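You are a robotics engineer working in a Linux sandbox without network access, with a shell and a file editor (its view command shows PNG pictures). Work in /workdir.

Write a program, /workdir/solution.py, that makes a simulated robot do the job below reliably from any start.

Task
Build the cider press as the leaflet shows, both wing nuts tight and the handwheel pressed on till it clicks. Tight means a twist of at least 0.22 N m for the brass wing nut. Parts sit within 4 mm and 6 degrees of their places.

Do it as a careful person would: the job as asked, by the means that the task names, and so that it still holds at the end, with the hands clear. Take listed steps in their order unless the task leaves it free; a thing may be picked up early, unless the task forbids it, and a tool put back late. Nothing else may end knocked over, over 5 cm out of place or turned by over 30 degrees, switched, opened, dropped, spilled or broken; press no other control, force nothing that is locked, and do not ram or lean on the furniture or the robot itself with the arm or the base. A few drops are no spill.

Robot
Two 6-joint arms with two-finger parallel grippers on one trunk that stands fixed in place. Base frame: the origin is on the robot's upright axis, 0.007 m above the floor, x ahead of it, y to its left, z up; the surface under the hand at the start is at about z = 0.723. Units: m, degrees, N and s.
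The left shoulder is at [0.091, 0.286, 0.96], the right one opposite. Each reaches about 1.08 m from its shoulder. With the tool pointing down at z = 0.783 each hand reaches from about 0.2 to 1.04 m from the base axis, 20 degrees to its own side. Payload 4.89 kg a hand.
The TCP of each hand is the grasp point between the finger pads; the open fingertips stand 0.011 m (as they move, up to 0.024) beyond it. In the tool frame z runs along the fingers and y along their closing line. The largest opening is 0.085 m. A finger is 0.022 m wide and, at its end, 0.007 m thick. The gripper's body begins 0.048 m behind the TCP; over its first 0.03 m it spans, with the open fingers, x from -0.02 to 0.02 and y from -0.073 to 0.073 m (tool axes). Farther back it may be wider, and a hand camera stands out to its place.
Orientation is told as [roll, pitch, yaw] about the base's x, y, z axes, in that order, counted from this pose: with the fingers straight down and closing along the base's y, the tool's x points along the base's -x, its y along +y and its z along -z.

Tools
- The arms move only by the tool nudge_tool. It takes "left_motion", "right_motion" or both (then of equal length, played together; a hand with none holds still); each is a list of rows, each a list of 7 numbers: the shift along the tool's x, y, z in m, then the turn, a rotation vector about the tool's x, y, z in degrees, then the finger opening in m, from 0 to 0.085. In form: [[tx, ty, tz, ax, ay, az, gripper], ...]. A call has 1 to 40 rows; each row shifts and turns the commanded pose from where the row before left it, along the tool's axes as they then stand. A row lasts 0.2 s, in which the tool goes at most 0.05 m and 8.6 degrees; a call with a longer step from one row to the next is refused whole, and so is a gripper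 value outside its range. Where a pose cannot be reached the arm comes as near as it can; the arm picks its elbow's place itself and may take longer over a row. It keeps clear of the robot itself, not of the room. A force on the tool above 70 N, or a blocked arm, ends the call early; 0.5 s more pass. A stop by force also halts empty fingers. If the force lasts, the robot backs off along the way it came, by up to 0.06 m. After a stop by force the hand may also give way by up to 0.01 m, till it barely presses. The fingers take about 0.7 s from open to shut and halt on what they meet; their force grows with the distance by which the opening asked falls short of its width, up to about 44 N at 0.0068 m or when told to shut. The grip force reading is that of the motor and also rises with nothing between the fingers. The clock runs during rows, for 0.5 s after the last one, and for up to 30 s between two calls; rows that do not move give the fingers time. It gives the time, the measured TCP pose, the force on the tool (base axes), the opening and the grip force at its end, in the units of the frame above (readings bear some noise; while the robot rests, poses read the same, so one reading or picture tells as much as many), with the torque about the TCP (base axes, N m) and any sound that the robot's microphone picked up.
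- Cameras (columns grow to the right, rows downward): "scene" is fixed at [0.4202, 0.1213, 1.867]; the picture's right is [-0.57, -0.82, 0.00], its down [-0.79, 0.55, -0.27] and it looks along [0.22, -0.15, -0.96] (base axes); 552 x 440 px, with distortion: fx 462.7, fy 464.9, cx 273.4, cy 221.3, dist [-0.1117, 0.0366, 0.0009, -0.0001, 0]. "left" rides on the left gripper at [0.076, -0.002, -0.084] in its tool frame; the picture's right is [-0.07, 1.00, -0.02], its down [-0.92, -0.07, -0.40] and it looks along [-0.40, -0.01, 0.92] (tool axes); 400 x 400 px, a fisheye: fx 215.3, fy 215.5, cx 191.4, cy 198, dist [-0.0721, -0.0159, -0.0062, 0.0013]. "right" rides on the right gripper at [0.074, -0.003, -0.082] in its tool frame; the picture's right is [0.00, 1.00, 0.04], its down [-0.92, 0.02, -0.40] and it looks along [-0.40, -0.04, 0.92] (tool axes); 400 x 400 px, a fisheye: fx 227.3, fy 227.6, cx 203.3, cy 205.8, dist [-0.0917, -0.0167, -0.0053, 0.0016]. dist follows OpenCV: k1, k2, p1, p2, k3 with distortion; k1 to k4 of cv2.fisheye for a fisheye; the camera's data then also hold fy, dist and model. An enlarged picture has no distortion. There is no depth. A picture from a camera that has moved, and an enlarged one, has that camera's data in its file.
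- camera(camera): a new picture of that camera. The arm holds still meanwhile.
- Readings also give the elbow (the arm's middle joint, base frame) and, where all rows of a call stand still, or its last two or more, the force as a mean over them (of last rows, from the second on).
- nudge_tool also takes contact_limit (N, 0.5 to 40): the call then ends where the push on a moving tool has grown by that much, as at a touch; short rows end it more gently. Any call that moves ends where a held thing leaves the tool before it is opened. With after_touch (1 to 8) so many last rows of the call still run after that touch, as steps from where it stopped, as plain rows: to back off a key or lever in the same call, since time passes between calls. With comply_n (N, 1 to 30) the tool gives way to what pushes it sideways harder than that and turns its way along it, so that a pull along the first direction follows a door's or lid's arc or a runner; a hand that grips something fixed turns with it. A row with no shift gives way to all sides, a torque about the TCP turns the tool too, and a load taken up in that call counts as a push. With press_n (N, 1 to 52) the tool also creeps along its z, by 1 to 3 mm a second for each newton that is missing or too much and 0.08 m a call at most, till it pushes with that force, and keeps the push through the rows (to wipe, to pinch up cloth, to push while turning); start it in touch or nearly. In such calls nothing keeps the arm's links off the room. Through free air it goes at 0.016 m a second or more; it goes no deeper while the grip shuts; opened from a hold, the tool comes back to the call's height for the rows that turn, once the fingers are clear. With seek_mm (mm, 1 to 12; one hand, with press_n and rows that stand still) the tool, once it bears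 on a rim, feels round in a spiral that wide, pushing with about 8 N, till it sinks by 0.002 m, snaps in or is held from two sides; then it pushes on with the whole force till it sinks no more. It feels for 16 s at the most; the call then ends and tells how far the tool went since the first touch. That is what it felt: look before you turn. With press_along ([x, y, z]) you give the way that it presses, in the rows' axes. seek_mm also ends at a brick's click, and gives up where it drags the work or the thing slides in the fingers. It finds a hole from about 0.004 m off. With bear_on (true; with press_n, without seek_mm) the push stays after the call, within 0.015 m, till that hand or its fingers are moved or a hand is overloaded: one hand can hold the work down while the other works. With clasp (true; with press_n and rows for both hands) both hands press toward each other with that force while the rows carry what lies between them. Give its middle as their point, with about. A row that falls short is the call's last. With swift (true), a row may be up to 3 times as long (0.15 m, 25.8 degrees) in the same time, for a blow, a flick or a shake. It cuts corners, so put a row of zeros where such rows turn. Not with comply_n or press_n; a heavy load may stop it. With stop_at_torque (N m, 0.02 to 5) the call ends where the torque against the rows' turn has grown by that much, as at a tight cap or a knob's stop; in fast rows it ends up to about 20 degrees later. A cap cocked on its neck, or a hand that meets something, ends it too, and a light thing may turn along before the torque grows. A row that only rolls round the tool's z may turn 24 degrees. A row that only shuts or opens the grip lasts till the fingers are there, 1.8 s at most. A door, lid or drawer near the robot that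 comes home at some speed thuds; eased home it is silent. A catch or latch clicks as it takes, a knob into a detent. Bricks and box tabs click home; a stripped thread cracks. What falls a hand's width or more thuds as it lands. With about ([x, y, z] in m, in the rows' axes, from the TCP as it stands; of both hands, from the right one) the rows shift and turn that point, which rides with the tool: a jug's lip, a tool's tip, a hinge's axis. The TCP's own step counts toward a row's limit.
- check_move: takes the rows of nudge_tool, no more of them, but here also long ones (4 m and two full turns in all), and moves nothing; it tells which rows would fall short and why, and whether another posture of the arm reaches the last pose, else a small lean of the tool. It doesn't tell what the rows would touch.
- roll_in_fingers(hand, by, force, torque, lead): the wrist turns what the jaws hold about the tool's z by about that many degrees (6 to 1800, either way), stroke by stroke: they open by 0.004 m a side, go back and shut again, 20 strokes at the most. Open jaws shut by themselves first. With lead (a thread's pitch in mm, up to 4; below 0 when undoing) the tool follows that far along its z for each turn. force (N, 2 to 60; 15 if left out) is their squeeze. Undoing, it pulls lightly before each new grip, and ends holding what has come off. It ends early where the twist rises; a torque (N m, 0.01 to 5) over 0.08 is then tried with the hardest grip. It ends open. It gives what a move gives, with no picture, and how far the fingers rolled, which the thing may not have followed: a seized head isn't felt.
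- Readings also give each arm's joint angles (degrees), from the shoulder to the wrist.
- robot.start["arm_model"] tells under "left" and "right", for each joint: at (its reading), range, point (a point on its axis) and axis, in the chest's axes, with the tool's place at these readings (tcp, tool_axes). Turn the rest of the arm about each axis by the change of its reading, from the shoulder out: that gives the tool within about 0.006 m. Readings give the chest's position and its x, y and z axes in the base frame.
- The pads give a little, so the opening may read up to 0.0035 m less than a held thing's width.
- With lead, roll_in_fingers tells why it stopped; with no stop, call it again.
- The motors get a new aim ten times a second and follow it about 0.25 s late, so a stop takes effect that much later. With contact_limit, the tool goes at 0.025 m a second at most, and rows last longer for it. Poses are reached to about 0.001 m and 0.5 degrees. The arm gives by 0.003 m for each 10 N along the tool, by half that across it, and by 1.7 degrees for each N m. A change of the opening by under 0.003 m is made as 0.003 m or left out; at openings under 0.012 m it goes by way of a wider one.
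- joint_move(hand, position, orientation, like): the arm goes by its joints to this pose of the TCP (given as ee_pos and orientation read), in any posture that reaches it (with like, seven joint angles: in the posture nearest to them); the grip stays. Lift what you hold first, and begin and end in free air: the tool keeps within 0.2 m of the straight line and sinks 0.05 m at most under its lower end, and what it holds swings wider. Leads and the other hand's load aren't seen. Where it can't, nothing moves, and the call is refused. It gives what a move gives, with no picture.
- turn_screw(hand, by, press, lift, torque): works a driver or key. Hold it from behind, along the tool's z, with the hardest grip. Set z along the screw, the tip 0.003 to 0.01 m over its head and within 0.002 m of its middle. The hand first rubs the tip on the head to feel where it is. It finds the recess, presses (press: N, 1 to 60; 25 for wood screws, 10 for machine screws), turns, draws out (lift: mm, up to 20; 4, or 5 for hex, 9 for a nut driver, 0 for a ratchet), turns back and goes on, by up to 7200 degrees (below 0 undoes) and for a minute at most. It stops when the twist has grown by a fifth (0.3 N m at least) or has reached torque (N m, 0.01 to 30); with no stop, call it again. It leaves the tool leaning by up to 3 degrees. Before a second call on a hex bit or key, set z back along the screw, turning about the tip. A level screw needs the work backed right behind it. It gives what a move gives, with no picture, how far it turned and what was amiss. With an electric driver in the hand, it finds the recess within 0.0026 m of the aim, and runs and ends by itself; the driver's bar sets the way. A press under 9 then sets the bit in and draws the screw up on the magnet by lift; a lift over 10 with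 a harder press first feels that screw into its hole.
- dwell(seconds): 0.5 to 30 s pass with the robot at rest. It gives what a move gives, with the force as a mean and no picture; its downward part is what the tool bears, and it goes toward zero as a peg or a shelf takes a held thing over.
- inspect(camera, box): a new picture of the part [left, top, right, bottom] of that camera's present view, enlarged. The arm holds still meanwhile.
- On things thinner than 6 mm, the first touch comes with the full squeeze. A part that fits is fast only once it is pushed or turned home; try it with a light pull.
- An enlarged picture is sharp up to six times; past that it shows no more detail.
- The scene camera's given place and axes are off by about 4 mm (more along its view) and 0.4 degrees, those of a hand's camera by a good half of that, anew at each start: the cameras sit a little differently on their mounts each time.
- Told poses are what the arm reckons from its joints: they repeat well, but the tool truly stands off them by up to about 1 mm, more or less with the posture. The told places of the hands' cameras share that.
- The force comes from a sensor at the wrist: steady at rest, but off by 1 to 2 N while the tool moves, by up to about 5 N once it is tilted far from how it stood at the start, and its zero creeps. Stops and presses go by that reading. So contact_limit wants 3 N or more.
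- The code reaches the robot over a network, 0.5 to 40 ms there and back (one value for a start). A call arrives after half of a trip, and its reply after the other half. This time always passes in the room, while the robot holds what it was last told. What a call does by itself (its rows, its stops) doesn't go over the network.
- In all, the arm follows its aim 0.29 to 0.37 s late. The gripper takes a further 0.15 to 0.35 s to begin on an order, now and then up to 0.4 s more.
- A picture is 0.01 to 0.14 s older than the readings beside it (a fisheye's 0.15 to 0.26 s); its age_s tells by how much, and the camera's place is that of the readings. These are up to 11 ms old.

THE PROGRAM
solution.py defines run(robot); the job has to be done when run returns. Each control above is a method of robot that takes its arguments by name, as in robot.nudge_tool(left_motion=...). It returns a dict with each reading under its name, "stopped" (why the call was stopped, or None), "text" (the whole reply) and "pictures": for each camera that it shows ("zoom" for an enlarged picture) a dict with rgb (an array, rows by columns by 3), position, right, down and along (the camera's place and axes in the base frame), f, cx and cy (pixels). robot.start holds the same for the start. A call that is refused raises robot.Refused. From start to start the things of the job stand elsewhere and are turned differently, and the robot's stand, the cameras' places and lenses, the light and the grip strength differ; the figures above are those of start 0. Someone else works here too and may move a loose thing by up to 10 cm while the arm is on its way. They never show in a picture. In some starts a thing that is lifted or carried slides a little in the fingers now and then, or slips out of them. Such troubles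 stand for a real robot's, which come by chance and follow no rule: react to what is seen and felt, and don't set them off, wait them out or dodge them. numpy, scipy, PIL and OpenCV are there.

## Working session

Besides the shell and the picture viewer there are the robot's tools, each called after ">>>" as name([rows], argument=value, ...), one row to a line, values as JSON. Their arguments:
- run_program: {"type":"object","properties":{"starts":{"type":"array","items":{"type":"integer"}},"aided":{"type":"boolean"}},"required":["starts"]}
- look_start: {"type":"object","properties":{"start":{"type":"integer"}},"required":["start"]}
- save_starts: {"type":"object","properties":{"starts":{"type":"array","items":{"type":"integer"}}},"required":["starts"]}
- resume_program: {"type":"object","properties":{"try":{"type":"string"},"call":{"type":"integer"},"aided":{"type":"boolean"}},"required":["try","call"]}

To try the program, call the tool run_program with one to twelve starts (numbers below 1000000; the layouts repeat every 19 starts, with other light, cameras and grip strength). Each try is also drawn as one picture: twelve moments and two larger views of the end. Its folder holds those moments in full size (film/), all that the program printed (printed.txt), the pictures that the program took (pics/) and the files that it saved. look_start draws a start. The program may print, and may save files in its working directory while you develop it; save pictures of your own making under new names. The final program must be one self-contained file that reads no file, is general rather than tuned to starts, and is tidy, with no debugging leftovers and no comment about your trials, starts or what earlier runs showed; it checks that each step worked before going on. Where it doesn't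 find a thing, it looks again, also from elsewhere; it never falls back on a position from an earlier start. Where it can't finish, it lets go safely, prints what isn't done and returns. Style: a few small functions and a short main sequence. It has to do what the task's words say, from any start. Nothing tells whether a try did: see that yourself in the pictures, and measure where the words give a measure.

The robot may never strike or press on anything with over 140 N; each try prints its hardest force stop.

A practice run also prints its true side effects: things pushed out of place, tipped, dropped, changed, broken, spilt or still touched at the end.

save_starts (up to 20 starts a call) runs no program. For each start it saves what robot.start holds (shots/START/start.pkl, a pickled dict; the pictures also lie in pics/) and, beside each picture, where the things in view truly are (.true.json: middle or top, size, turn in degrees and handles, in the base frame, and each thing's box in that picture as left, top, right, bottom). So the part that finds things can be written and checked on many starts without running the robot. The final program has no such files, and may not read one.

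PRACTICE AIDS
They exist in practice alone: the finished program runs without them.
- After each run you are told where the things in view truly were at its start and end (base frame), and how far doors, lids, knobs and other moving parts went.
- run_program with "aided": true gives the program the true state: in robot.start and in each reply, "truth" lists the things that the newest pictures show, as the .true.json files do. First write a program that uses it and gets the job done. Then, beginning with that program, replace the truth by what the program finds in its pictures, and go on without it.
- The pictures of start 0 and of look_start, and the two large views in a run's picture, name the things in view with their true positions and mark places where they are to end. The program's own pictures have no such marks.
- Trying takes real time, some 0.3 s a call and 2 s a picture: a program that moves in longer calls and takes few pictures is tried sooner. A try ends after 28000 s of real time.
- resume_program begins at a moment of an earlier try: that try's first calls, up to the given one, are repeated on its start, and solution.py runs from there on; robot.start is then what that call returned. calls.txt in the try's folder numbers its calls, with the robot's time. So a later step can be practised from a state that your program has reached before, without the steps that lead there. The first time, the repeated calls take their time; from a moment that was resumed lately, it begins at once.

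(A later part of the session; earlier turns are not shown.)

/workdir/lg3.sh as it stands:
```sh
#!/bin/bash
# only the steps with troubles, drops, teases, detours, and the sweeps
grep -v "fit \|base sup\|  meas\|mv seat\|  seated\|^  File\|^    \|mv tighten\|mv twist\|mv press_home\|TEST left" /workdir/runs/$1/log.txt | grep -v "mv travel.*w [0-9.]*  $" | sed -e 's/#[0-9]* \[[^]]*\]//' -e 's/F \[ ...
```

>>> run_program(starts=[145,146,147,148,149,150,151,152], aided=true)

```text
start 145: the program ran to its end; ended at 2913 s after 1166 calls; force stops 0; side effects: none; picture: runs/036_start145/film.png
truly, at the start (base frame, m): drain plate middle [0.853, 0.143, 0.753], turned -72.0 degrees; black foot hoop middle [0.863, 0.389, 0.756], turned 38.0 degrees; steel top hoop middle [0.863, -0.379, 0.748], turned 17.0 degrees; screw beam middle [0.921, -0.046, 0.785], turned -90.0 degrees; oak stave middle [0.694, 0.178, 0.791], turned 86.0 degrees; oak stave middle [0.698, 0.245, 0.791], turned 87.0 degrees; oak stave middle [0.701, 0.289, 0.791], turned 86.0 degrees; oak stave middle [0.734, 0.158, 0.791], turned -92.0 degrees; oak stave middle [0.756, 0.226, 0.791], turned 86.0 degrees; oak stave middle [0.76, 0.285, 0.791], turned 86.0 degrees; oak stave middle [0.646, -0.228, 0.791], turned 99.0 degrees; oak stave middle [0.664, -0.273, 0.791], turned -93.0 degrees; oak stave middle [0.639, -0.361, 0.791], turned 93.0 degrees; oak stave middle [0.726, -0.236, 0.791], turned 88.0 degrees; oak stave middle [0.739, -0.293, 0.791], turned 87.0 degrees; oak stave middle [0.698, -0.343, 0.791], turned 102.0 degrees
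truly, at the end (base frame, m): drain plate middle [0.749, -0.035, 0.772], turned -80.0 degrees; black foot hoop middle [0.748, -0.035, 0.775], turned -13.0 degrees; steel top hoop middle [0.749, -0.034, 0.856], turned 12.0 degrees; screw beam middle [0.748, -0.035, 0.916], turned -94.0 degrees; oak stave middle [0.792, 0.002, 0.81], turned 131.0 degrees; oak stave middle [0.767, 0.019, 0.81], turned 162.0 degrees; oak stave middle [0.706, -0.073, 0.81], turned -49.0 degrees; oak stave middle [0.695, -0.017, 0.81], turned -109.0 degrees; oak stave middle [0.787, -0.078, 0.81], turned 41.0 degrees; oak stave middle [0.805, -0.025, 0.81], turned 101.0 degrees; oak stave middle [0.693, -0.047, 0.81], turned 101.0 degrees; oak stave middle [0.738, 0.021, 0.81], turned -169.0 degrees; oak stave middle [0.712, 0.008, 0.81], turned -139.0 degrees; oak stave middle [0.76, -0.091, 0.81], turned 11.0 degrees; oak stave middle [0.803, -0.054, 0.81], turned -109.0 degrees; oak stave middle [0.731, -0.089, 0.81], turned 161.0 degrees
The press is built.

start 146: the program ran to its end; ended at 2799 s after 1107 calls; force stops 0; side effects: none; picture: runs/036_start146/film.png
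truly, at the start (base frame, m): drain plate middle [0.807, 0.354, 0.752], turned 26.0 degrees; black foot hoop middle [0.783, 0.565, 0.753], turned -46.0 degrees; steel top hoop middle [0.846, -0.224, 0.747], turned 158.0 degrees; screw beam middle [0.879, 0.129, 0.784], turned 104.0 degrees; oak stave middle [0.634, 0.31, 0.79], turned 77.0 degrees; oak stave middle [0.654, 0.358, 0.79], turned 91.0 degrees; oak stave middle [0.626, 0.44, 0.79], turned 81.0 degrees; oak stave middle [0.714, 0.313, 0.79], turned -87.0 degrees; oak stave middle [0.711, 0.362, 0.79], turned 89.0 degrees; oak stave middle [0.708, 0.428, 0.79], turned 93.0 degrees; oak stave middle [0.69, -0.075, 0.79], turned 93.0 degrees; oak stave middle [0.677, -0.142, 0.79], turned 96.0 degrees; oak stave middle [0.659, -0.211, 0.79], turned 91.0 degrees; oak stave middle [0.711, -0.091, 0.79], turned -105.0 degrees; oak stave middle [0.734, -0.14, 0.79], turned 93.0 degrees; oak stave middle [0.736, -0.181, 0.79], turned -86.0 degrees
truly, at the end (base frame, m): drain plate middle [0.733, 0.116, 0.77], turned 11.0 degrees; black foot hoop middle [0.732, 0.116, 0.774], turned 53.0 degrees; steel top hoop middle [0.732, 0.115, 0.853], turned -145.0 degrees; screw beam middle [0.733, 0.117, 0.912], turned 93.0 degrees; oak stave middle [0.749, 0.063, 0.808], turned 18.0 degrees; oak stave middle [0.691, 0.153, 0.808], turned 48.0 degrees; oak stave middle [0.678, 0.127, 0.808], turned 78.0 degrees; oak stave middle [0.785, 0.133, 0.808], turned 108.0 degrees; oak stave middle [0.744, 0.171, 0.808], turned -12.0 degrees; oak stave middle [0.715, 0.169, 0.808], turned 18.0 degrees; oak stave middle [0.679, 0.099, 0.808], turned -73.0 degrees; oak stave middle [0.774, 0.078, 0.808], turned 48.0 degrees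; oak stave middle [0.695, 0.075, 0.808], turned -42.0 degrees; oak stave middle [0.721, 0.062, 0.808], turned 168.0 degrees; oak stave middle [0.77, 0.158, 0.808], turned -42.0 degrees; oak stave middle [0.787, 0.104, 0.808], turned -102.0 degrees
The press is built.

start 147: the program ran to its end; ended at 2331 s after 959 calls; force stops 0; side effects: none; picture: runs/036_start147/film.png
truly, at the start (base frame, m): drain plate middle [0.923, 0.386, 0.749], turned -127.0 degrees; black foot hoop middle [0.861, 0.616, 0.749], turned 163.0 degrees; steel top hoop middle [1.041, -0.209, 0.742], turned -171.0 degrees; screw beam middle [0.991, 0.195, 0.78], turned 122.0 degrees; oak stave middle [0.772, 0.345, 0.786], turned -85.0 degrees; oak stave middle [0.77, 0.402, 0.786], turned 114.0 degrees; oak stave middle [0.721, 0.469, 0.786], turned 87.0 degrees; oak stave middle [0.811, 0.359, 0.786], turned 95.0 degrees; oak stave middle [0.806, 0.417, 0.786], turned 95.0 degrees; oak stave middle [0.782, 0.482, 0.786], turned -80.0 degrees; oak stave middle [0.792, -0.037, 0.786], turned 95.0 degrees; oak stave middle [0.776, -0.091, 0.786], turned 98.0 degrees; oak stave middle [0.803, -0.174, 0.786], turned 90.0 degrees; oak stave middle [0.849, -0.031, 0.786], turned 95.0 degrees; oak stave middle [0.854, -0.089, 0.786], turned 95.0 degrees; oak stave middle [0.834, -0.152, 0.786], turned -69.0 degrees
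truly, at the end (base frame, m): drain plate middle [0.839, 0.165, 0.767], turned -150.0 degrees; black foot hoop middle [0.84, 0.166, 0.77], turned 109.0 degrees; steel top hoop middle [0.837, 0.166, 0.856], turned -149.0 degrees; screw beam middle [0.991, 0.195, 0.78], turned 122.0 degrees; oak stave middle [0.82, 0.217, 0.804], turned 20.0 degrees; oak stave middle [0.797, 0.2, 0.804], turned -130.0 degrees; oak stave middle [0.788, 0.146, 0.804], turned -70.0 degrees; oak stave middle [0.875, 0.208, 0.804], turned -40.0 degrees; oak stave middle [0.892, 0.185, 0.804], turned 111.0 degrees; oak stave middle [0.859, 0.113, 0.804], turned -160.0 degrees; oak stave middle [0.894, 0.156, 0.804], turned 80.0 degrees; oak stave middle [0.884, 0.129, 0.804], turned 50.0 degrees; oak stave middle [0.804, 0.122, 0.804], turned -40.0 degrees; oak stave middle [0.849, 0.22, 0.804], turned -10.0 degrees; oak stave middle [0.785, 0.174, 0.804], turned 81.0 degrees; oak stave middle [0.83, 0.11, 0.804], turned -10.0 degrees
CRASH RuntimeError('stuck')

start 148: the program ran to its end; ended at 2529 s after 1044 calls; force stops 0; side effects: none; picture: runs/036_start148/film.png
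truly, at the start (base frame, m): drain plate middle [0.841, 0.339, 0.76], turned 21.0 degrees; black foot hoop middle [0.815, 0.546, 0.764], turned 150.0 degrees; steel top hoop middle [0.887, -0.259, 0.755], turned -138.0 degrees; screw beam middle [0.903, 0.129, 0.792], turned -85.0 degrees; oak stave middle [0.664, 0.328, 0.798], turned 92.0 degrees; oak stave middle [0.662, 0.386, 0.798], turned -88.0 degrees; oak stave middle [0.66, 0.463, 0.798], turned 91.0 degrees; oak stave middle [0.74, 0.328, 0.798], turned 87.0 degrees; oak stave middle [0.697, 0.392, 0.798], turned 106.0 degrees; oak stave middle [0.703, 0.468, 0.798], turned 77.0 degrees; oak stave middle [0.658, -0.072, 0.798], turned 95.0 degrees; oak stave middle [0.652, -0.135, 0.798], turned 104.0 degrees; oak stave middle [0.68, -0.203, 0.798], turned 97.0 degrees; oak stave middle [0.734, -0.07, 0.798], turned 92.0 degrees; oak stave middle [0.736, -0.129, 0.798], turned 92.0 degrees; oak stave middle [0.737, -0.187, 0.798], turned 92.0 degrees
truly, at the end (base frame, m): drain plate middle [0.738, 0.129, 0.779], turned 4.0 degrees; black foot hoop middle [0.737, 0.131, 0.782], turned 93.0 degrees; steel top hoop middle [0.738, 0.13, 0.863], turned -110.0 degrees; screw beam middle [0.738, 0.131, 0.922], turned -88.0 degrees; oak stave middle [0.683, 0.143, 0.817], turned 77.0 degrees; oak stave middle [0.683, 0.114, 0.817], turned 107.0 degrees; oak stave middle [0.7, 0.089, 0.817], turned -43.0 degrees; oak stave middle [0.777, 0.171, 0.817], turned -43.0 degrees; oak stave middle [0.696, 0.169, 0.817], turned -133.0 degrees; oak stave middle [0.721, 0.184, 0.817], turned 17.0 degrees; oak stave middle [0.755, 0.075, 0.817], turned 17.0 degrees; oak stave middle [0.725, 0.074, 0.817], turned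 166.0 degrees; oak stave middle [0.779, 0.091, 0.817], turned 47.0 degrees; oak stave middle [0.751, 0.185, 0.817], turned -13.0 degrees; oak stave middle [0.793, 0.146, 0.817], turned -73.0 degrees; oak stave middle [0.793, 0.117, 0.817], turned 77.0 degrees
The press is built.

start 149: the program ran to its end; ended at 2643 s after 1026 calls; force stops 0; side effects: none; picture: runs/036_start149/film.png
truly, at the start (base frame, m): drain plate middle [0.885, 0.411, 0.76], turned -72.0 degrees; black foot hoop middle [0.918, 0.611, 0.763], turned -40.0 degrees; steel top hoop middle [0.988, -0.159, 0.755], turned -70.0 degrees; screw beam middle [0.978, 0.231, 0.791], turned -93.0 degrees; oak stave middle [0.727, 0.386, 0.796], turned -74.0 degrees; oak stave middle [0.718, 0.464, 0.796], turned 87.0 degrees; oak stave middle [0.731, 0.521, 0.796], turned 95.0 degrees; oak stave middle [0.778, 0.431, 0.796], turned 94.0 degrees; oak stave middle [0.808, 0.466, 0.796], turned -83.0 degrees; oak stave middle [0.767, 0.537, 0.796], turned 100.0 degrees; oak stave middle [0.751, 0.038, 0.796], turned 108.0 degrees; oak stave middle [0.759, -0.042, 0.796], turned -71.0 degrees; oak stave middle [0.78, -0.078, 0.796], turned 95.0 degrees; oak stave middle [0.808, 0.019, 0.796], turned 97.0 degrees; oak stave middle [0.807, -0.016, 0.796], turned 108.0 degrees; oak stave middle [0.811, -0.086, 0.796], turned 101.0 degrees
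truly, at the end (base frame, m): drain plate middle [0.908, 0.59, 0.778], turned -109.0 degrees; black foot hoop middle [0.908, 0.59, 0.781], turned -92.0 degrees; steel top hoop middle [0.911, 0.592, 0.857], turned -26.0 degrees; screw beam middle [0.909, 0.588, 0.914], turned -99.0 degrees; oak stave middle [0.914, 0.537, 0.814], turned 6.0 degrees; oak stave middle [0.866, 0.558, 0.814], turned -54.0 degrees; oak stave middle [0.859, 0.611, 0.814], turned 66.0 degrees; oak stave middle [0.957, 0.567, 0.814], turned 66.0 degrees; oak stave middle [0.952, 0.62, 0.814], turned -54.0 degrees; oak stave middle [0.903, 0.643, 0.814], turned 6.0 degrees; oak stave middle [0.94, 0.546, 0.814], turned 36.0 degrees; oak stave middle [0.877, 0.633, 0.814], turned 36.0 degrees; oak stave middle [0.856, 0.584, 0.814], turned 96.0 degrees; oak stave middle [0.961, 0.595, 0.814], turned -84.0 degrees; oak stave middle [0.93, 0.638, 0.814], turned 156.0 degrees; oak stave middle [0.887, 0.541, 0.814], turned 156.0 degrees
CRASH RuntimeError('stuck')

start 150: the program ran to its end; ended at 2375 s after 971 calls; force stops 0; side effects: none; picture: runs/036_start150/film.png
truly, at the start (base frame, m): drain plate middle [0.867, 0.377, 0.75], turned -170.0 degrees; black foot hoop middle [0.849, 0.568, 0.75], turned -23.0 degrees; steel top hoop middle [0.848, -0.287, 0.745], turned 24.0 degrees; screw beam middle [0.899, 0.142, 0.781], turned -71.0 degrees; oak stave middle [0.668, 0.324, 0.786], turned 95.0 degrees; oak stave middle [0.694, 0.392, 0.786], turned 89.0 degrees; oak stave middle [0.679, 0.44, 0.786], turned -91.0 degrees; oak stave middle [0.771, 0.304, 0.786], turned 81.0 degrees; oak stave middle [0.732, 0.395, 0.786], turned 107.0 degrees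; oak stave middle [0.752, 0.432, 0.786], turned 89.0 degrees; oak stave middle [0.669, -0.058, 0.786], turned 96.0 degrees; oak stave middle [0.685, -0.109, 0.786], turned 91.0 degrees; oak stave middle [0.684, -0.179, 0.786], turned 89.0 degrees; oak stave middle [0.716, -0.055, 0.786], turned 104.0 degrees; oak stave middle [0.742, -0.123, 0.786], turned 89.0 degrees; oak stave middle [0.741, -0.18, 0.786], turned 90.0 degrees
truly, at the end (base frame, m): drain plate middle [0.755, 0.126, 0.768], turned 171.0 degrees; black foot hoop middle [0.756, 0.126, 0.771], turned -82.0 degrees; steel top hoop middle [0.755, 0.126, 0.849], turned 82.0 degrees; screw beam middle [0.756, 0.127, 0.906], turned -91.0 degrees; oak stave middle [0.741, 0.073, 0.804], turned 164.0 degrees; oak stave middle [0.718, 0.165, 0.804], turned 44.0 degrees; oak stave middle [0.703, 0.113, 0.804], turned 104.0 degrees; oak stave middle [0.795, 0.164, 0.804], turned -46.0 degrees; oak stave middle [0.771, 0.179, 0.804], turned 164.0 degrees; oak stave middle [0.809, 0.14, 0.804], turned 104.0 degrees; oak stave middle [0.704, 0.141, 0.804], turned 74.0 degrees; oak stave middle [0.769, 0.073, 0.804], turned -166.0 degrees; oak stave middle [0.717, 0.088, 0.804], turned -46.0 degrees; oak stave middle [0.742, 0.179, 0.804], turned -166.0 degrees; oak stave middle [0.808, 0.111, 0.804], turned 74.0 degrees; oak stave middle [0.794, 0.087, 0.804], turned 44.0 degrees
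The press is built.

start 151: the program ran to its end; ended at 2628 s after 1107 calls; force stops 0; side effects: none; picture: runs/036_start151/film.png
truly, at the start (base frame, m): drain plate middle [0.904, 0.253, 0.756], turned 126.0 degrees; black foot hoop middle [0.993, 0.402, 0.756], turned -131.0 degrees; steel top hoop middle [0.913, -0.418, 0.751], turned -13.0 degrees; screw beam middle [0.986, -0.016, 0.788], turned -59.0 degrees; oak stave middle [0.74, 0.172, 0.794], turned 83.0 degrees; oak stave middle [0.77, 0.23, 0.794], turned -94.0 degrees; oak stave middle [0.789, 0.274, 0.794], turned 90.0 degrees; oak stave middle [0.807, 0.155, 0.794], turned 93.0 degrees; oak stave middle [0.844, 0.223, 0.794], turned 87.0 degrees; oak stave middle [0.83, 0.285, 0.794], turned 87.0 degrees; oak stave middle [0.733, -0.213, 0.794], turned 81.0 degrees; oak stave middle [0.748, -0.278, 0.794], turned 87.0 degrees; oak stave middle [0.745, -0.343, 0.794], turned -93.0 degrees; oak stave middle [0.808, -0.223, 0.794], turned 87.0 degrees; oak stave middle [0.805, -0.28, 0.794], turned 87.0 degrees; oak stave middle [0.803, -0.324, 0.794], turned 87.0 degrees
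truly, at the end (base frame, m): drain plate middle [0.807, -0.026, 0.774], turned 112.0 degrees; black foot hoop middle [0.806, -0.026, 0.778], turned -118.0 degrees; steel top hoop middle [0.807, -0.026, 0.857], turned 12.0 degrees; screw beam middle [0.806, -0.027, 0.915], turned -92.0 degrees; oak stave middle [0.795, 0.028, 0.812], turned -167.0 degrees; oak stave middle [0.767, -0.063, 0.812], turned -47.0 degrees; oak stave middle [0.824, 0.027, 0.812], turned 163.0 degrees; oak stave middle [0.791, -0.079, 0.812], turned 163.0 degrees; oak stave middle [0.861, -0.014, 0.812], turned 103.0 degrees; oak stave middle [0.848, 0.012, 0.812], turned 133.0 degrees; oak stave middle [0.769, 0.015, 0.812], turned 43.0 degrees; oak stave middle [0.753, -0.038, 0.812], turned -77.0 degrees; oak stave middle [0.754, -0.009, 0.812], turned 73.0 degrees; oak stave middle [0.86, -0.043, 0.812], turned -107.0 degrees; oak stave middle [0.845, -0.067, 0.812], turned 43.0 degrees; oak stave middle [0.819, -0.08, 0.812], turned 13.0 degrees
The press is built.

start 152: the program ran to its end; ended at 4152 s after 1623 calls; force stops 0; side effects: press nut0 on the floor; picture: runs/036_start152/film.png
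truly, at the start (base frame, m): drain plate middle [0.847, 0.181, 0.748], turned -119.0 degrees; black foot hoop middle [0.875, 0.337, 0.751], turned -79.0 degrees; steel top hoop middle [0.831, -0.451, 0.742], turned -153.0 degrees; screw beam middle [0.894, -0.01, 0.78], turned -84.0 degrees; oak stave middle [0.672, 0.188, 0.786], turned 89.0 degrees; oak stave middle [0.673, 0.24, 0.786], turned 88.0 degrees; oak stave middle [0.657, 0.307, 0.786], turned -87.0 degrees; oak stave middle [0.71, 0.194, 0.786], turned -107.0 degrees; oak stave middle [0.713, 0.252, 0.786], turned 76.0 degrees; oak stave middle [0.717, 0.319, 0.786], turned 82.0 degrees; oak stave middle [0.637, -0.205, 0.786], turned 93.0 degrees; oak stave middle [0.641, -0.273, 0.786], turned 92.0 degrees; oak stave middle [0.659, -0.329, 0.786], turned 89.0 degrees; oak stave middle [0.719, -0.228, 0.786], turned 90.0 degrees; oak stave middle [0.718, -0.272, 0.786], turned 85.0 degrees; oak stave middle [0.717, -0.34, 0.786], turned 92.0 degrees
truly, at the end (base frame, m): drain plate middle [0.735, -0.014, 0.766], turned -120.0 degrees; black foot hoop middle [0.734, -0.013, 0.77], turned -124.0 degrees; steel top hoop middle [0.734, -0.015, 0.85], turned -80.0 degrees; screw beam middle [0.735, -0.014, 0.909], turned -92.0 degrees; oak stave middle [0.694, -0.052, 0.804], turned -46.0 degrees; oak stave middle [0.751, 0.041, 0.804], turned 164.0 degrees; oak stave middle [0.721, 0.042, 0.804], turned 14.0 degrees; oak stave middle [0.79, 0.0, 0.804], turned -77.0 degrees; oak stave middle [0.718, -0.068, 0.804], turned -17.0 degrees; oak stave middle [0.776, 0.026, 0.804], turned 134.0 degrees; oak stave middle [0.68, -0.027, 0.804], turned 104.0 degrees; oak stave middle [0.696, 0.027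, 0.804], turned -136.0 degrees; oak stave middle [0.681, 0.003, 0.804], turned -107.0 degrees; oak stave middle [0.774, -0.055, 0.804], turned -136.0 degrees; oak stave middle [0.789, -0.03, 0.804], turned -106.0 degrees; oak stave middle [0.748, -0.069, 0.804], turned -166.0 degrees
CRASH RuntimeError('stuck')
```

```bash
cd /workdir; for s in 149 147 152; do echo == $s; ./lg3.sh 036_start$s 330 | sed -e 's/ from \[[^]]*\]//' -e 's/TROUBLE the [a-z]* hand was stopped.*//' | awk -v k=$([ $s = 147 ] && echo 14 || echo 16) '$1=="STEP" && $2>=k{p=1} p' | head -$([ $s = 152 ] && echo 9 || echo 12); done
```

```text
== 149
STEP 16 wing nut call 468| exam 153 sup 0.90 tilt 90| plan left c24 w10/22 tilt 21/53 [ 63 332 3 -10 24 -133]| take l dz -0.1 w 9.9 | set_down l dz 4.4 w 9.9 touch |
STEP 16 wing nut call 482| exam 156 sup 0.91 tilt 1| plan left c10 w4/16 tilt 1/0 FINAL| take l dz -0.0 w 3.5 |TROUBLE the left hand didn't arrive| free_hands l dz 242.7 w 4.1 touch |
SWEEP 161+30 2 of 3 wi62[22, -211, 8, 92]|
STEP 16 wing nut call 576| exam 193 sup 0.93 tilt 90| plan left c31 w10/22 tilt 17/61 [ -63 376 3 -14 18 -104]| take l dz 0.0 w 9.9 | set_down l dz 4.0 w 9.9 touch |
STEP 16 wing nut call 590| exam 196 sup 0.85 tilt 0| plan left c10 w4/16 tilt 0/0 FINAL| take l dz 0.0 w 3.5 | let_go l dz 0.0 w 15.9 thud|TROUBLE the wing nut isn't in its place|
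SWEEP 203+30 1 of 3 |
STEP 16 wing nut call 685|TROUBLE no wing nut is in sight|
SWEEP 235+30 1 of 3 |
STEP 16 wing nut call 754|TROUBLE no wing nut is in sight|
SWEEP 267+30 1 of 3 |
STEP 16 wing nut call 823|TROUBLE no wing nut is in sight|
SWEEP 299+30 1 of 3 |
== 147
STEP 14 steel top hoop call 455| exam 156 sup 0.71 tilt 8| plan right c18 w17/29 tilt 28/30 FINAL| take r dz -0.3 w 17.1 |DROP steel top hoop [ 0 -0 189]| travel r dz 47.3 w 0.0 EST left the tool |
SWEEP 159+30 4 of 5 wi60[41, -432, -5, 89] wi75[-124, 308, -5, 89]|
STEP 14 steel top hoop call 541|TROUBLE no steel top hoop is in sight|
SWEEP 193+30 4 of 5 wi63[40, -432, -5, 91] wi73[-124, 308, -4, 90]|
STEP 14 steel top hoop call 612|TROUBLE no steel top hoop is in sight|
SWEEP 227+30 4 of 5 wi63[40, -432, -5, 90] wi71[-124, 309, -4, 90]|
STEP 14 steel top hoop call 683|TROUBLE no steel top hoop is in sight|
SWEEP 261+30 4 of 5 wi62[40, -432, -5, 90] wi71[-124, 308, -4, 89]|
STEP 14 steel top hoop call 754|TROUBLE no steel top hoop is in sight|
SWEEP 295+30 4 of 5 wi61[41, -432, -5, 90] wi64[-124, 308, -5, 90]|
STEP 14 steel top hoop call 825|TROUBLE no steel top hoop is in sight|
SWEEP 329+30 4 of 5 wi64[40, -432, -4, 91] wi67[-124, 309, -2, 88]|
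== 152
STEP 16 wing nut call 597| exam 216 sup 0.83 tilt 1| plan left c12 w4/16 tilt 1/0 FINAL| take l dz 0.1 w 4.0 | leave_edge l dz -0.0 w 0.0 the held thing left the tool|
SWEEP 219+30 3 of 3 wi43[-10, -192, 9, 9] wi71[-67, -449, -4, 123]|
STEP 16 wing nut call 675| exam 251 sup 0.93 tilt 125| plan right c27 w11/23 tilt 35/0 [ 75 -327 9 76 -58 -58]| take r dz 0.0 w 11.5 | set_down r dz 3.7 w 11.5 touch |
STEP 16 wing nut call 689| exam 254 sup 0.84 tilt 90| plan right c30 w10/22 tilt 21/53 [ -59 -379 3 -20 -3 15]| take r dz 0.0 w 10.4 |DROP wing nut [ 30 -337 51]| travel r dz 0.6 w 0.0 EST left the tool |
SWEEP 257+30 3 of 3 wi59[-7, 27, 87, 88] wi67[44, -347, 7, 88] ha61[142, -198, 10, 4]|
STEP 16 wing nut call 764|TROUBLE the wing nut isn't where it was|
SWEEP 289+30 2 of 3 wi64[45, -347, 8, 87] ha60[142, -199, 11, 5]|
STEP 16 wing nut call 834| exam 321 sup 0.87 tilt 92| plan right c31 w10/22 tilt 18/61 [ -61 -371 3 -4 29 -163]| take r dz 0.7 w 10.4 | set_down r dz 4.3 w 10.4 touch |
STEP 16 wing nut call 848| exam 324 sup 0.86 tilt 0| plan right c12 w4/16 tilt 0/0 FINAL| take r dz -0.3 w 4.0 | travel r dz 0.9 w 0.0 the held thing left the tool|
```

```bash
cd /workdir && ls && ls src && wc -l src/*
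```

```text
__pycache__
bak
bd.sh
build.sh
cal0.pkl
cal7.pkl
cal7.py
dbg.py
dbg2.py
dev.py
e1.py
e10.py
e11.py
e12.py
e13.py
e14.py
e15.py
e16.py
e17.py
e2.py
e3.py
e4.py
e5.py
e6.py
e7.py
e8.py
e9.py
ec.py
ends.py
last.py
lg.sh
lg2.sh
lg3.sh
meas.py
mk.sh
mont.py
ov.py
pics
runs
shots
solution.py
src
start0
sub.py
t1.py
t10.py
t11.py
t12.py
t13.py
t14.py
t15.py
t16.py
t17.py
t18.py
t19.py
t2.py
t20.py
t21.py
t22.py
t23.py
t24.py
t25.py
t26.py
t27.py
t28.py
t29.py
t3.py
t30.py
t31.py
t32.py
t33.py
t34.py
t35.py
t36.py
t37.py
t38.py
t39.py
t4.py
t40.py
t41.py
t42.py
t43.py
t44.py
t45.py
t46.py
t47.py
t48.py
t5.py
t6.py
t7.py
t8.py
t9.py
tail_only.py
truth.pkl
v
xfit.py
xlib.py
10_geometry.py
20_vision.py
25_shapes.py
30_arm.py
40_press.py
50_parts.py
55_find.py
60_plan.py
70_job.py
90_main.py
   98 src/10_geometry.py
  193 src/20_vision.py
  139 src/25_shapes.py
  168 src/30_arm.py
  113 src/40_press.py
  123 src/50_parts.py
  236 src/55_find.py
  217 src/60_plan.py
  243 src/70_job.py
   76 src/90_main.py
 1606 total
```

```bash
cd /workdir && cat src/10_geometry.py src/30_arm.py
```

```text
"""Builds the cider press of the leaflet. Lengths are in mm, angles in degrees, poses are 4 x 4 matrices."""
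from collections import namedtuple
from contextlib import contextmanager
from copy import copy
from functools import cache
from itertools import product

import cv2
import numpy as np
from numpy.linalg import inv, norm
from scipy.spatial import cKDTree
from scipy.spatial.transform import Rotation


class Trouble(Exception):
    """A step didn't go as it should."""


@contextmanager
def reported():
    """Prints a trouble and goes on after the block."""
    try:
        yield
    except Trouble as trouble:
        print("Trouble:", trouble)


def one_way_or_another(action, *ways):
    """Tries the action in these ways till one meets no trouble."""
    for way in ways[:-1]:
        with reported():
            return action(way)
    return action(ways[-1])


# ---------------------------------------------------------------- geometry

X, Y, Z = np.eye(3)


def unit(v):
    return v / (norm(v, axis=-1, keepdims=True) + 1e-12)


def shift(v):
    pose = np.eye(4)
    pose[:3, 3] = v
    return pose


def turn(rotation_vector):
    pose = np.eye(4)
    pose[:3, :3] = cv2.Rodrigues(np.radians(np.asarray(rotation_vector, float)))[0]
    return pose


def twist(v):
    """The pose of a shift (first three numbers) and a rotation vector (last three)."""
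    return shift(v[:3]) @ turn(v[3:6])


def untwist(pose):
    return np.r_[pose[:3, 3], Rotation.from_matrix(pose[:3, :3]).as_rotvec(degrees=True)]


def frame(origin, z, x):
    """The pose with this z axis whose x axis is as near to x as can be."""
    pose = shift(origin)
    y = unit(np.cross(z, x))
    pose[:3, :3] = np.c_[np.cross(y, unit(z)), y, unit(z)]
    return pose


def apply(pose, points):
    return np.asarray(points, float) @ pose[:3, :3].T + pose[:3, 3]


def polar(degrees):
    a = np.radians(degrees)
    return np.stack([np.cos(a), np.sin(a), 0 * a], -1)


def heading(v):
    return np.degrees(np.arctan2(v[..., 1], v[..., 0]))


def dot(a, b):
    return (a * b).sum(-1)


def angle(a, b):
    return np.degrees(np.arccos(np.clip(dot(unit(a), unit(b)), -1, 1)))


def spaced(a, b, gap):
    return np.linspace(a, b, int(np.ceil(norm(np.subtract(b, a)) / gap)) + 1)


# ---------------------------------------------------------------- arms

DOWN = turn(180 * Y)
OPEN = 85
STRETCH = 811


def tip_depth(opening):
    """How far the fingertips stand beyond the TCP."""
    return np.sqrt(57.15 ** 2 - (opening / 2 - 5.7) ** 2) - 33


class Arm:
    def __init__(self, robot, name):
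        self.robot, self.name = robot, name
        self.side = 1 if name == "left" else -1
        self.shoulder = np.array([60, 420 * self.side, 960])
        self.read(robot.start)
        self.aim, self.opening, self.held = self.at, min(self.width, OPEN), None
        self.home = shift([350, 320 * self.side, 1130]) @ DOWN
        self.lens, self.posture = robot.start["pictures"][name], robot.start[name + "_joint angles"]
        self.mount, self.fix = inv(self.at) @ View(self.lens).pose, np.eye(4)

    def read(self, reply):
        self.reply = reply
        self.at = shift(1000 * np.array(reply[self.name + "_ee_pos"]))
        self.at[:3, :3] = Rotation.from_euler("xyz", reply[self.name + "_orientation"], degrees=True).as_matrix()
        self.at = self.at @ DOWN
        self.force = np.array(reply[self.name + "_wrist_force"])
        self.torque = np.array(reply[self.name + "_wrist_torque"])
        self.width = 1000 * reply[self.name + "_width"]

    @property
    def hand(self):
        return hand(round(self.width)).at(self.at)

    def load(self, pose):
        """The held part, were the hand at this pose."""
        if not self.held:
            raise Trouble(f"a part has slipped out of the {self.name} hand")
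        return self.held.at(pose @ self.held.pose)

    def wrist(self, point, z):
        """The last wrist joint, the direction in which the wrist reaches it, and the normal of the arm's plane."""
        joint = point - 242 * z
        out = joint - self.shoulder
        askew = np.degrees(np.arcsin(np.minimum(134 / norm(out[..., :2], axis=-1), 1)))
        plane = polar(heading(out) + self.side * askew + 90)
        return joint, unit(np.cross(z, plane)), plane

    def stretch(self, pose):
        """The distance from the shoulder to the end of the forearm."""
        joint, outward, plane = self.wrist(pose[..., :3, 3], pose[..., :3, 2])
        return norm(np.cross(joint - 100 * outward - self.shoulder, plane), axis=-1)

    def bones(self, pose):
        """Points along the middle of the wrist and of the forearm's end."""
        joint, outward, plane = self.wrist(pose[:3, 3], pose[:3, 2])
        bend = joint - 100 * outward
        forearm = bend - plane * dot(bend - self.shoulder, plane)
        chain = [apply(pose, -150 * Z), joint, bend, forearm, forearm + 0.25 * (self.shoulder + 200 * Z - forearm)]
        return np.vstack([spaced(a, b, 30) for a, b in zip(chain, chain[1:])])

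    def posed(self, point, z, spin):
        return frame(point, z, -self.wrist(point, z)[1]) @ turn(spin * Z)

    def spin(self, pose):
        """The angle of the last joint."""
        outward = self.wrist(pose[..., :3, 3], pose[..., :3, 2])[1]
        return np.degrees(np.arctan2(dot(outward, pose[..., :3, 1]), -dot(outward, pose[..., :3, 0])))

    def ascent(self, pose, rise):
        """Poses from this one upward, drawn toward the shoulder where they would be out of reach."""
        inward = np.arange(0, 300, 3)[:, None] * unit((self.shoulder - pose[:3, 3]) * [1, 1, 0])
        shifts = spaced(0 * Z, rise * Z, 25)[:, None] + inward
        poses = np.tile(pose, shifts.shape[:2] + (1, 1))
        poses[..., :3, 3] += shifts
        return [row[within.argmax()] for row, within in zip(poses, self.stretch(poses) < STRETCH)]

    def path(self, start, goal, pace):
        """Poses, a row apart, on a straight way that keeps the last joint within its range."""
        ends = np.array([np.r_[pose[:3, 3], pose[:3, 2], self.spin(pose)] for pose in (start, goal)])
        for count in range(int(norm(ends[1, :3] - ends[0, :3]) / pace) + 1, 1000):
            steps = np.linspace(*ends, count + 1)
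            poses = [self.posed(s[:3], unit(s[3:6]), s[6]) for s in steps]
            if all(np.trace(a[:3, :3].T @ b[:3, :3]) > 1 + 2 * polar(8.3)[0] for a, b in zip(poses, poses[1:])):
                return poses[1:]

    def order(self, control, **arguments):
        try:
            self.read(control(**arguments))
        except self.robot.Refused as refusal:
            raise Trouble(f"a move of the {self.name} hand was refused: {refusal}")

    def swing_home(self):
        position = (self.home[:3, 3] / 1000).tolist()
        self.order(self.robot.joint_move, hand=self.name, position=position, orientation=[0, 0, 0], like=self.posture)
        self.aim = self.at

    def play(self, poses, **options):
        """Plays one row for each pose; returns why it was stopped, or None."""
        for first in range(0, len(poses), 40):
            batch = poses[first:first + 40]
            steps = [untwist(inv(a) @ b) for a, b in zip([self.aim] + batch, batch)]
            rows = [np.r_[step[:3] / 1000, step[3:], self.opening / 1000].tolist() for step in steps]
            self.order(self.robot.nudge_tool, **{self.name + "_motion": rows}, **options)
            self.aim = self.commanded(batch[-1])
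            if "left the tool" in (self.reply["stopped"] or "") or self.width < 1:
                self.held = None
            if self.reply["stopped"]:
                return self.reply["stopped"]

    def commanded(self, asked):
        """The pose from which the robot will count the next row."""
        if "row's line" in (self.reply["stopped"] or ""):
            way = unit(asked[:3, 3] - self.aim[:3, 3])
            return shift(way * (way @ (self.at - asked)[:3, 3])) @ asked
        miss = untwist(inv(asked) @ self.at)
        if self.reply["stopped"] or norm(miss[:3]) > 1.2 or norm(miss[3:]) > 0.5:
            return self.at
        return asked @ twist(0.3 * miss)

    def move(self, *goals, pace=45, rest=1, **options):
        poses = [self.aim]
        for goal in goals:
            poses += self.path(poses[-1], goal, pace)
        return self.play(poses[1:] + poses[-1:] * rest, **options)

    def go(self, *goals, **options):
        """Moves, and makes sure that the hand has arrived."""
        for way in (goals, goals[-1:]):
            if stopped := self.move(*way, **options):
                raise Trouble(f"the {self.name} hand was {stopped}")
            if norm(untwist(inv(goals[-1]) @ self.at)) < 3:
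                return
        raise Trouble(f"the {self.name} hand didn't arrive")

    def roll(self, by, step, **options):
        return self.play([self.aim @ turn(a * Z) for a in spaced(0, by, step)[1:]], **options)

    def grip(self, opening):
        self.opening = float(np.clip(opening, 0, OPEN))
        self.play([self.aim] * 2)

    def look(self, points, margin=5):
        """An enlarged view of these points from where the hand is."""
        return zoom(self.robot, self.name, self.lens, self.at @ self.mount @ self.fix, self.fix, points, margin)

    def viewpoint(self, target, distance, slant=0, aside=0, spin=0):
        """A pose from which the camera sees the target clear of the fingers; slanted more where reach is short."""
        for slant in range(slant, 70, 2):
            pose = turn(heading(target - self.shoulder) * Z) @ turn([aside, -slant, 0]) @ turn(spin * Z)
            eye = target + distance * pose[:3, 2]
            pose = shift(eye) @ pose @ turn(10 * Y) @ DOWN @ shift(-self.mount[:3, 3])
            if self.stretch(pose) < STRETCH - 10:
                break
        return pose


def zoom(robot, camera, lens, pose, fix, points, margin):
    pixels = project(lens, pose, points)
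    pad = margin * lens["f"] / norm(points - pose[:3, 3], axis=1).max()
    size = np.array(np.shape(lens["rgb"])[1::-1])
    low = np.clip(pixels.min(0) - pad, 0.12 * size, 0.88 * size - 30)
    high = np.clip(pixels.max(0) + pad, low + 30, 0.88 * size)
    return View(robot.inspect(camera=camera, box=np.r_[low, high].tolist())["pictures"]["zoom"], fix)
```

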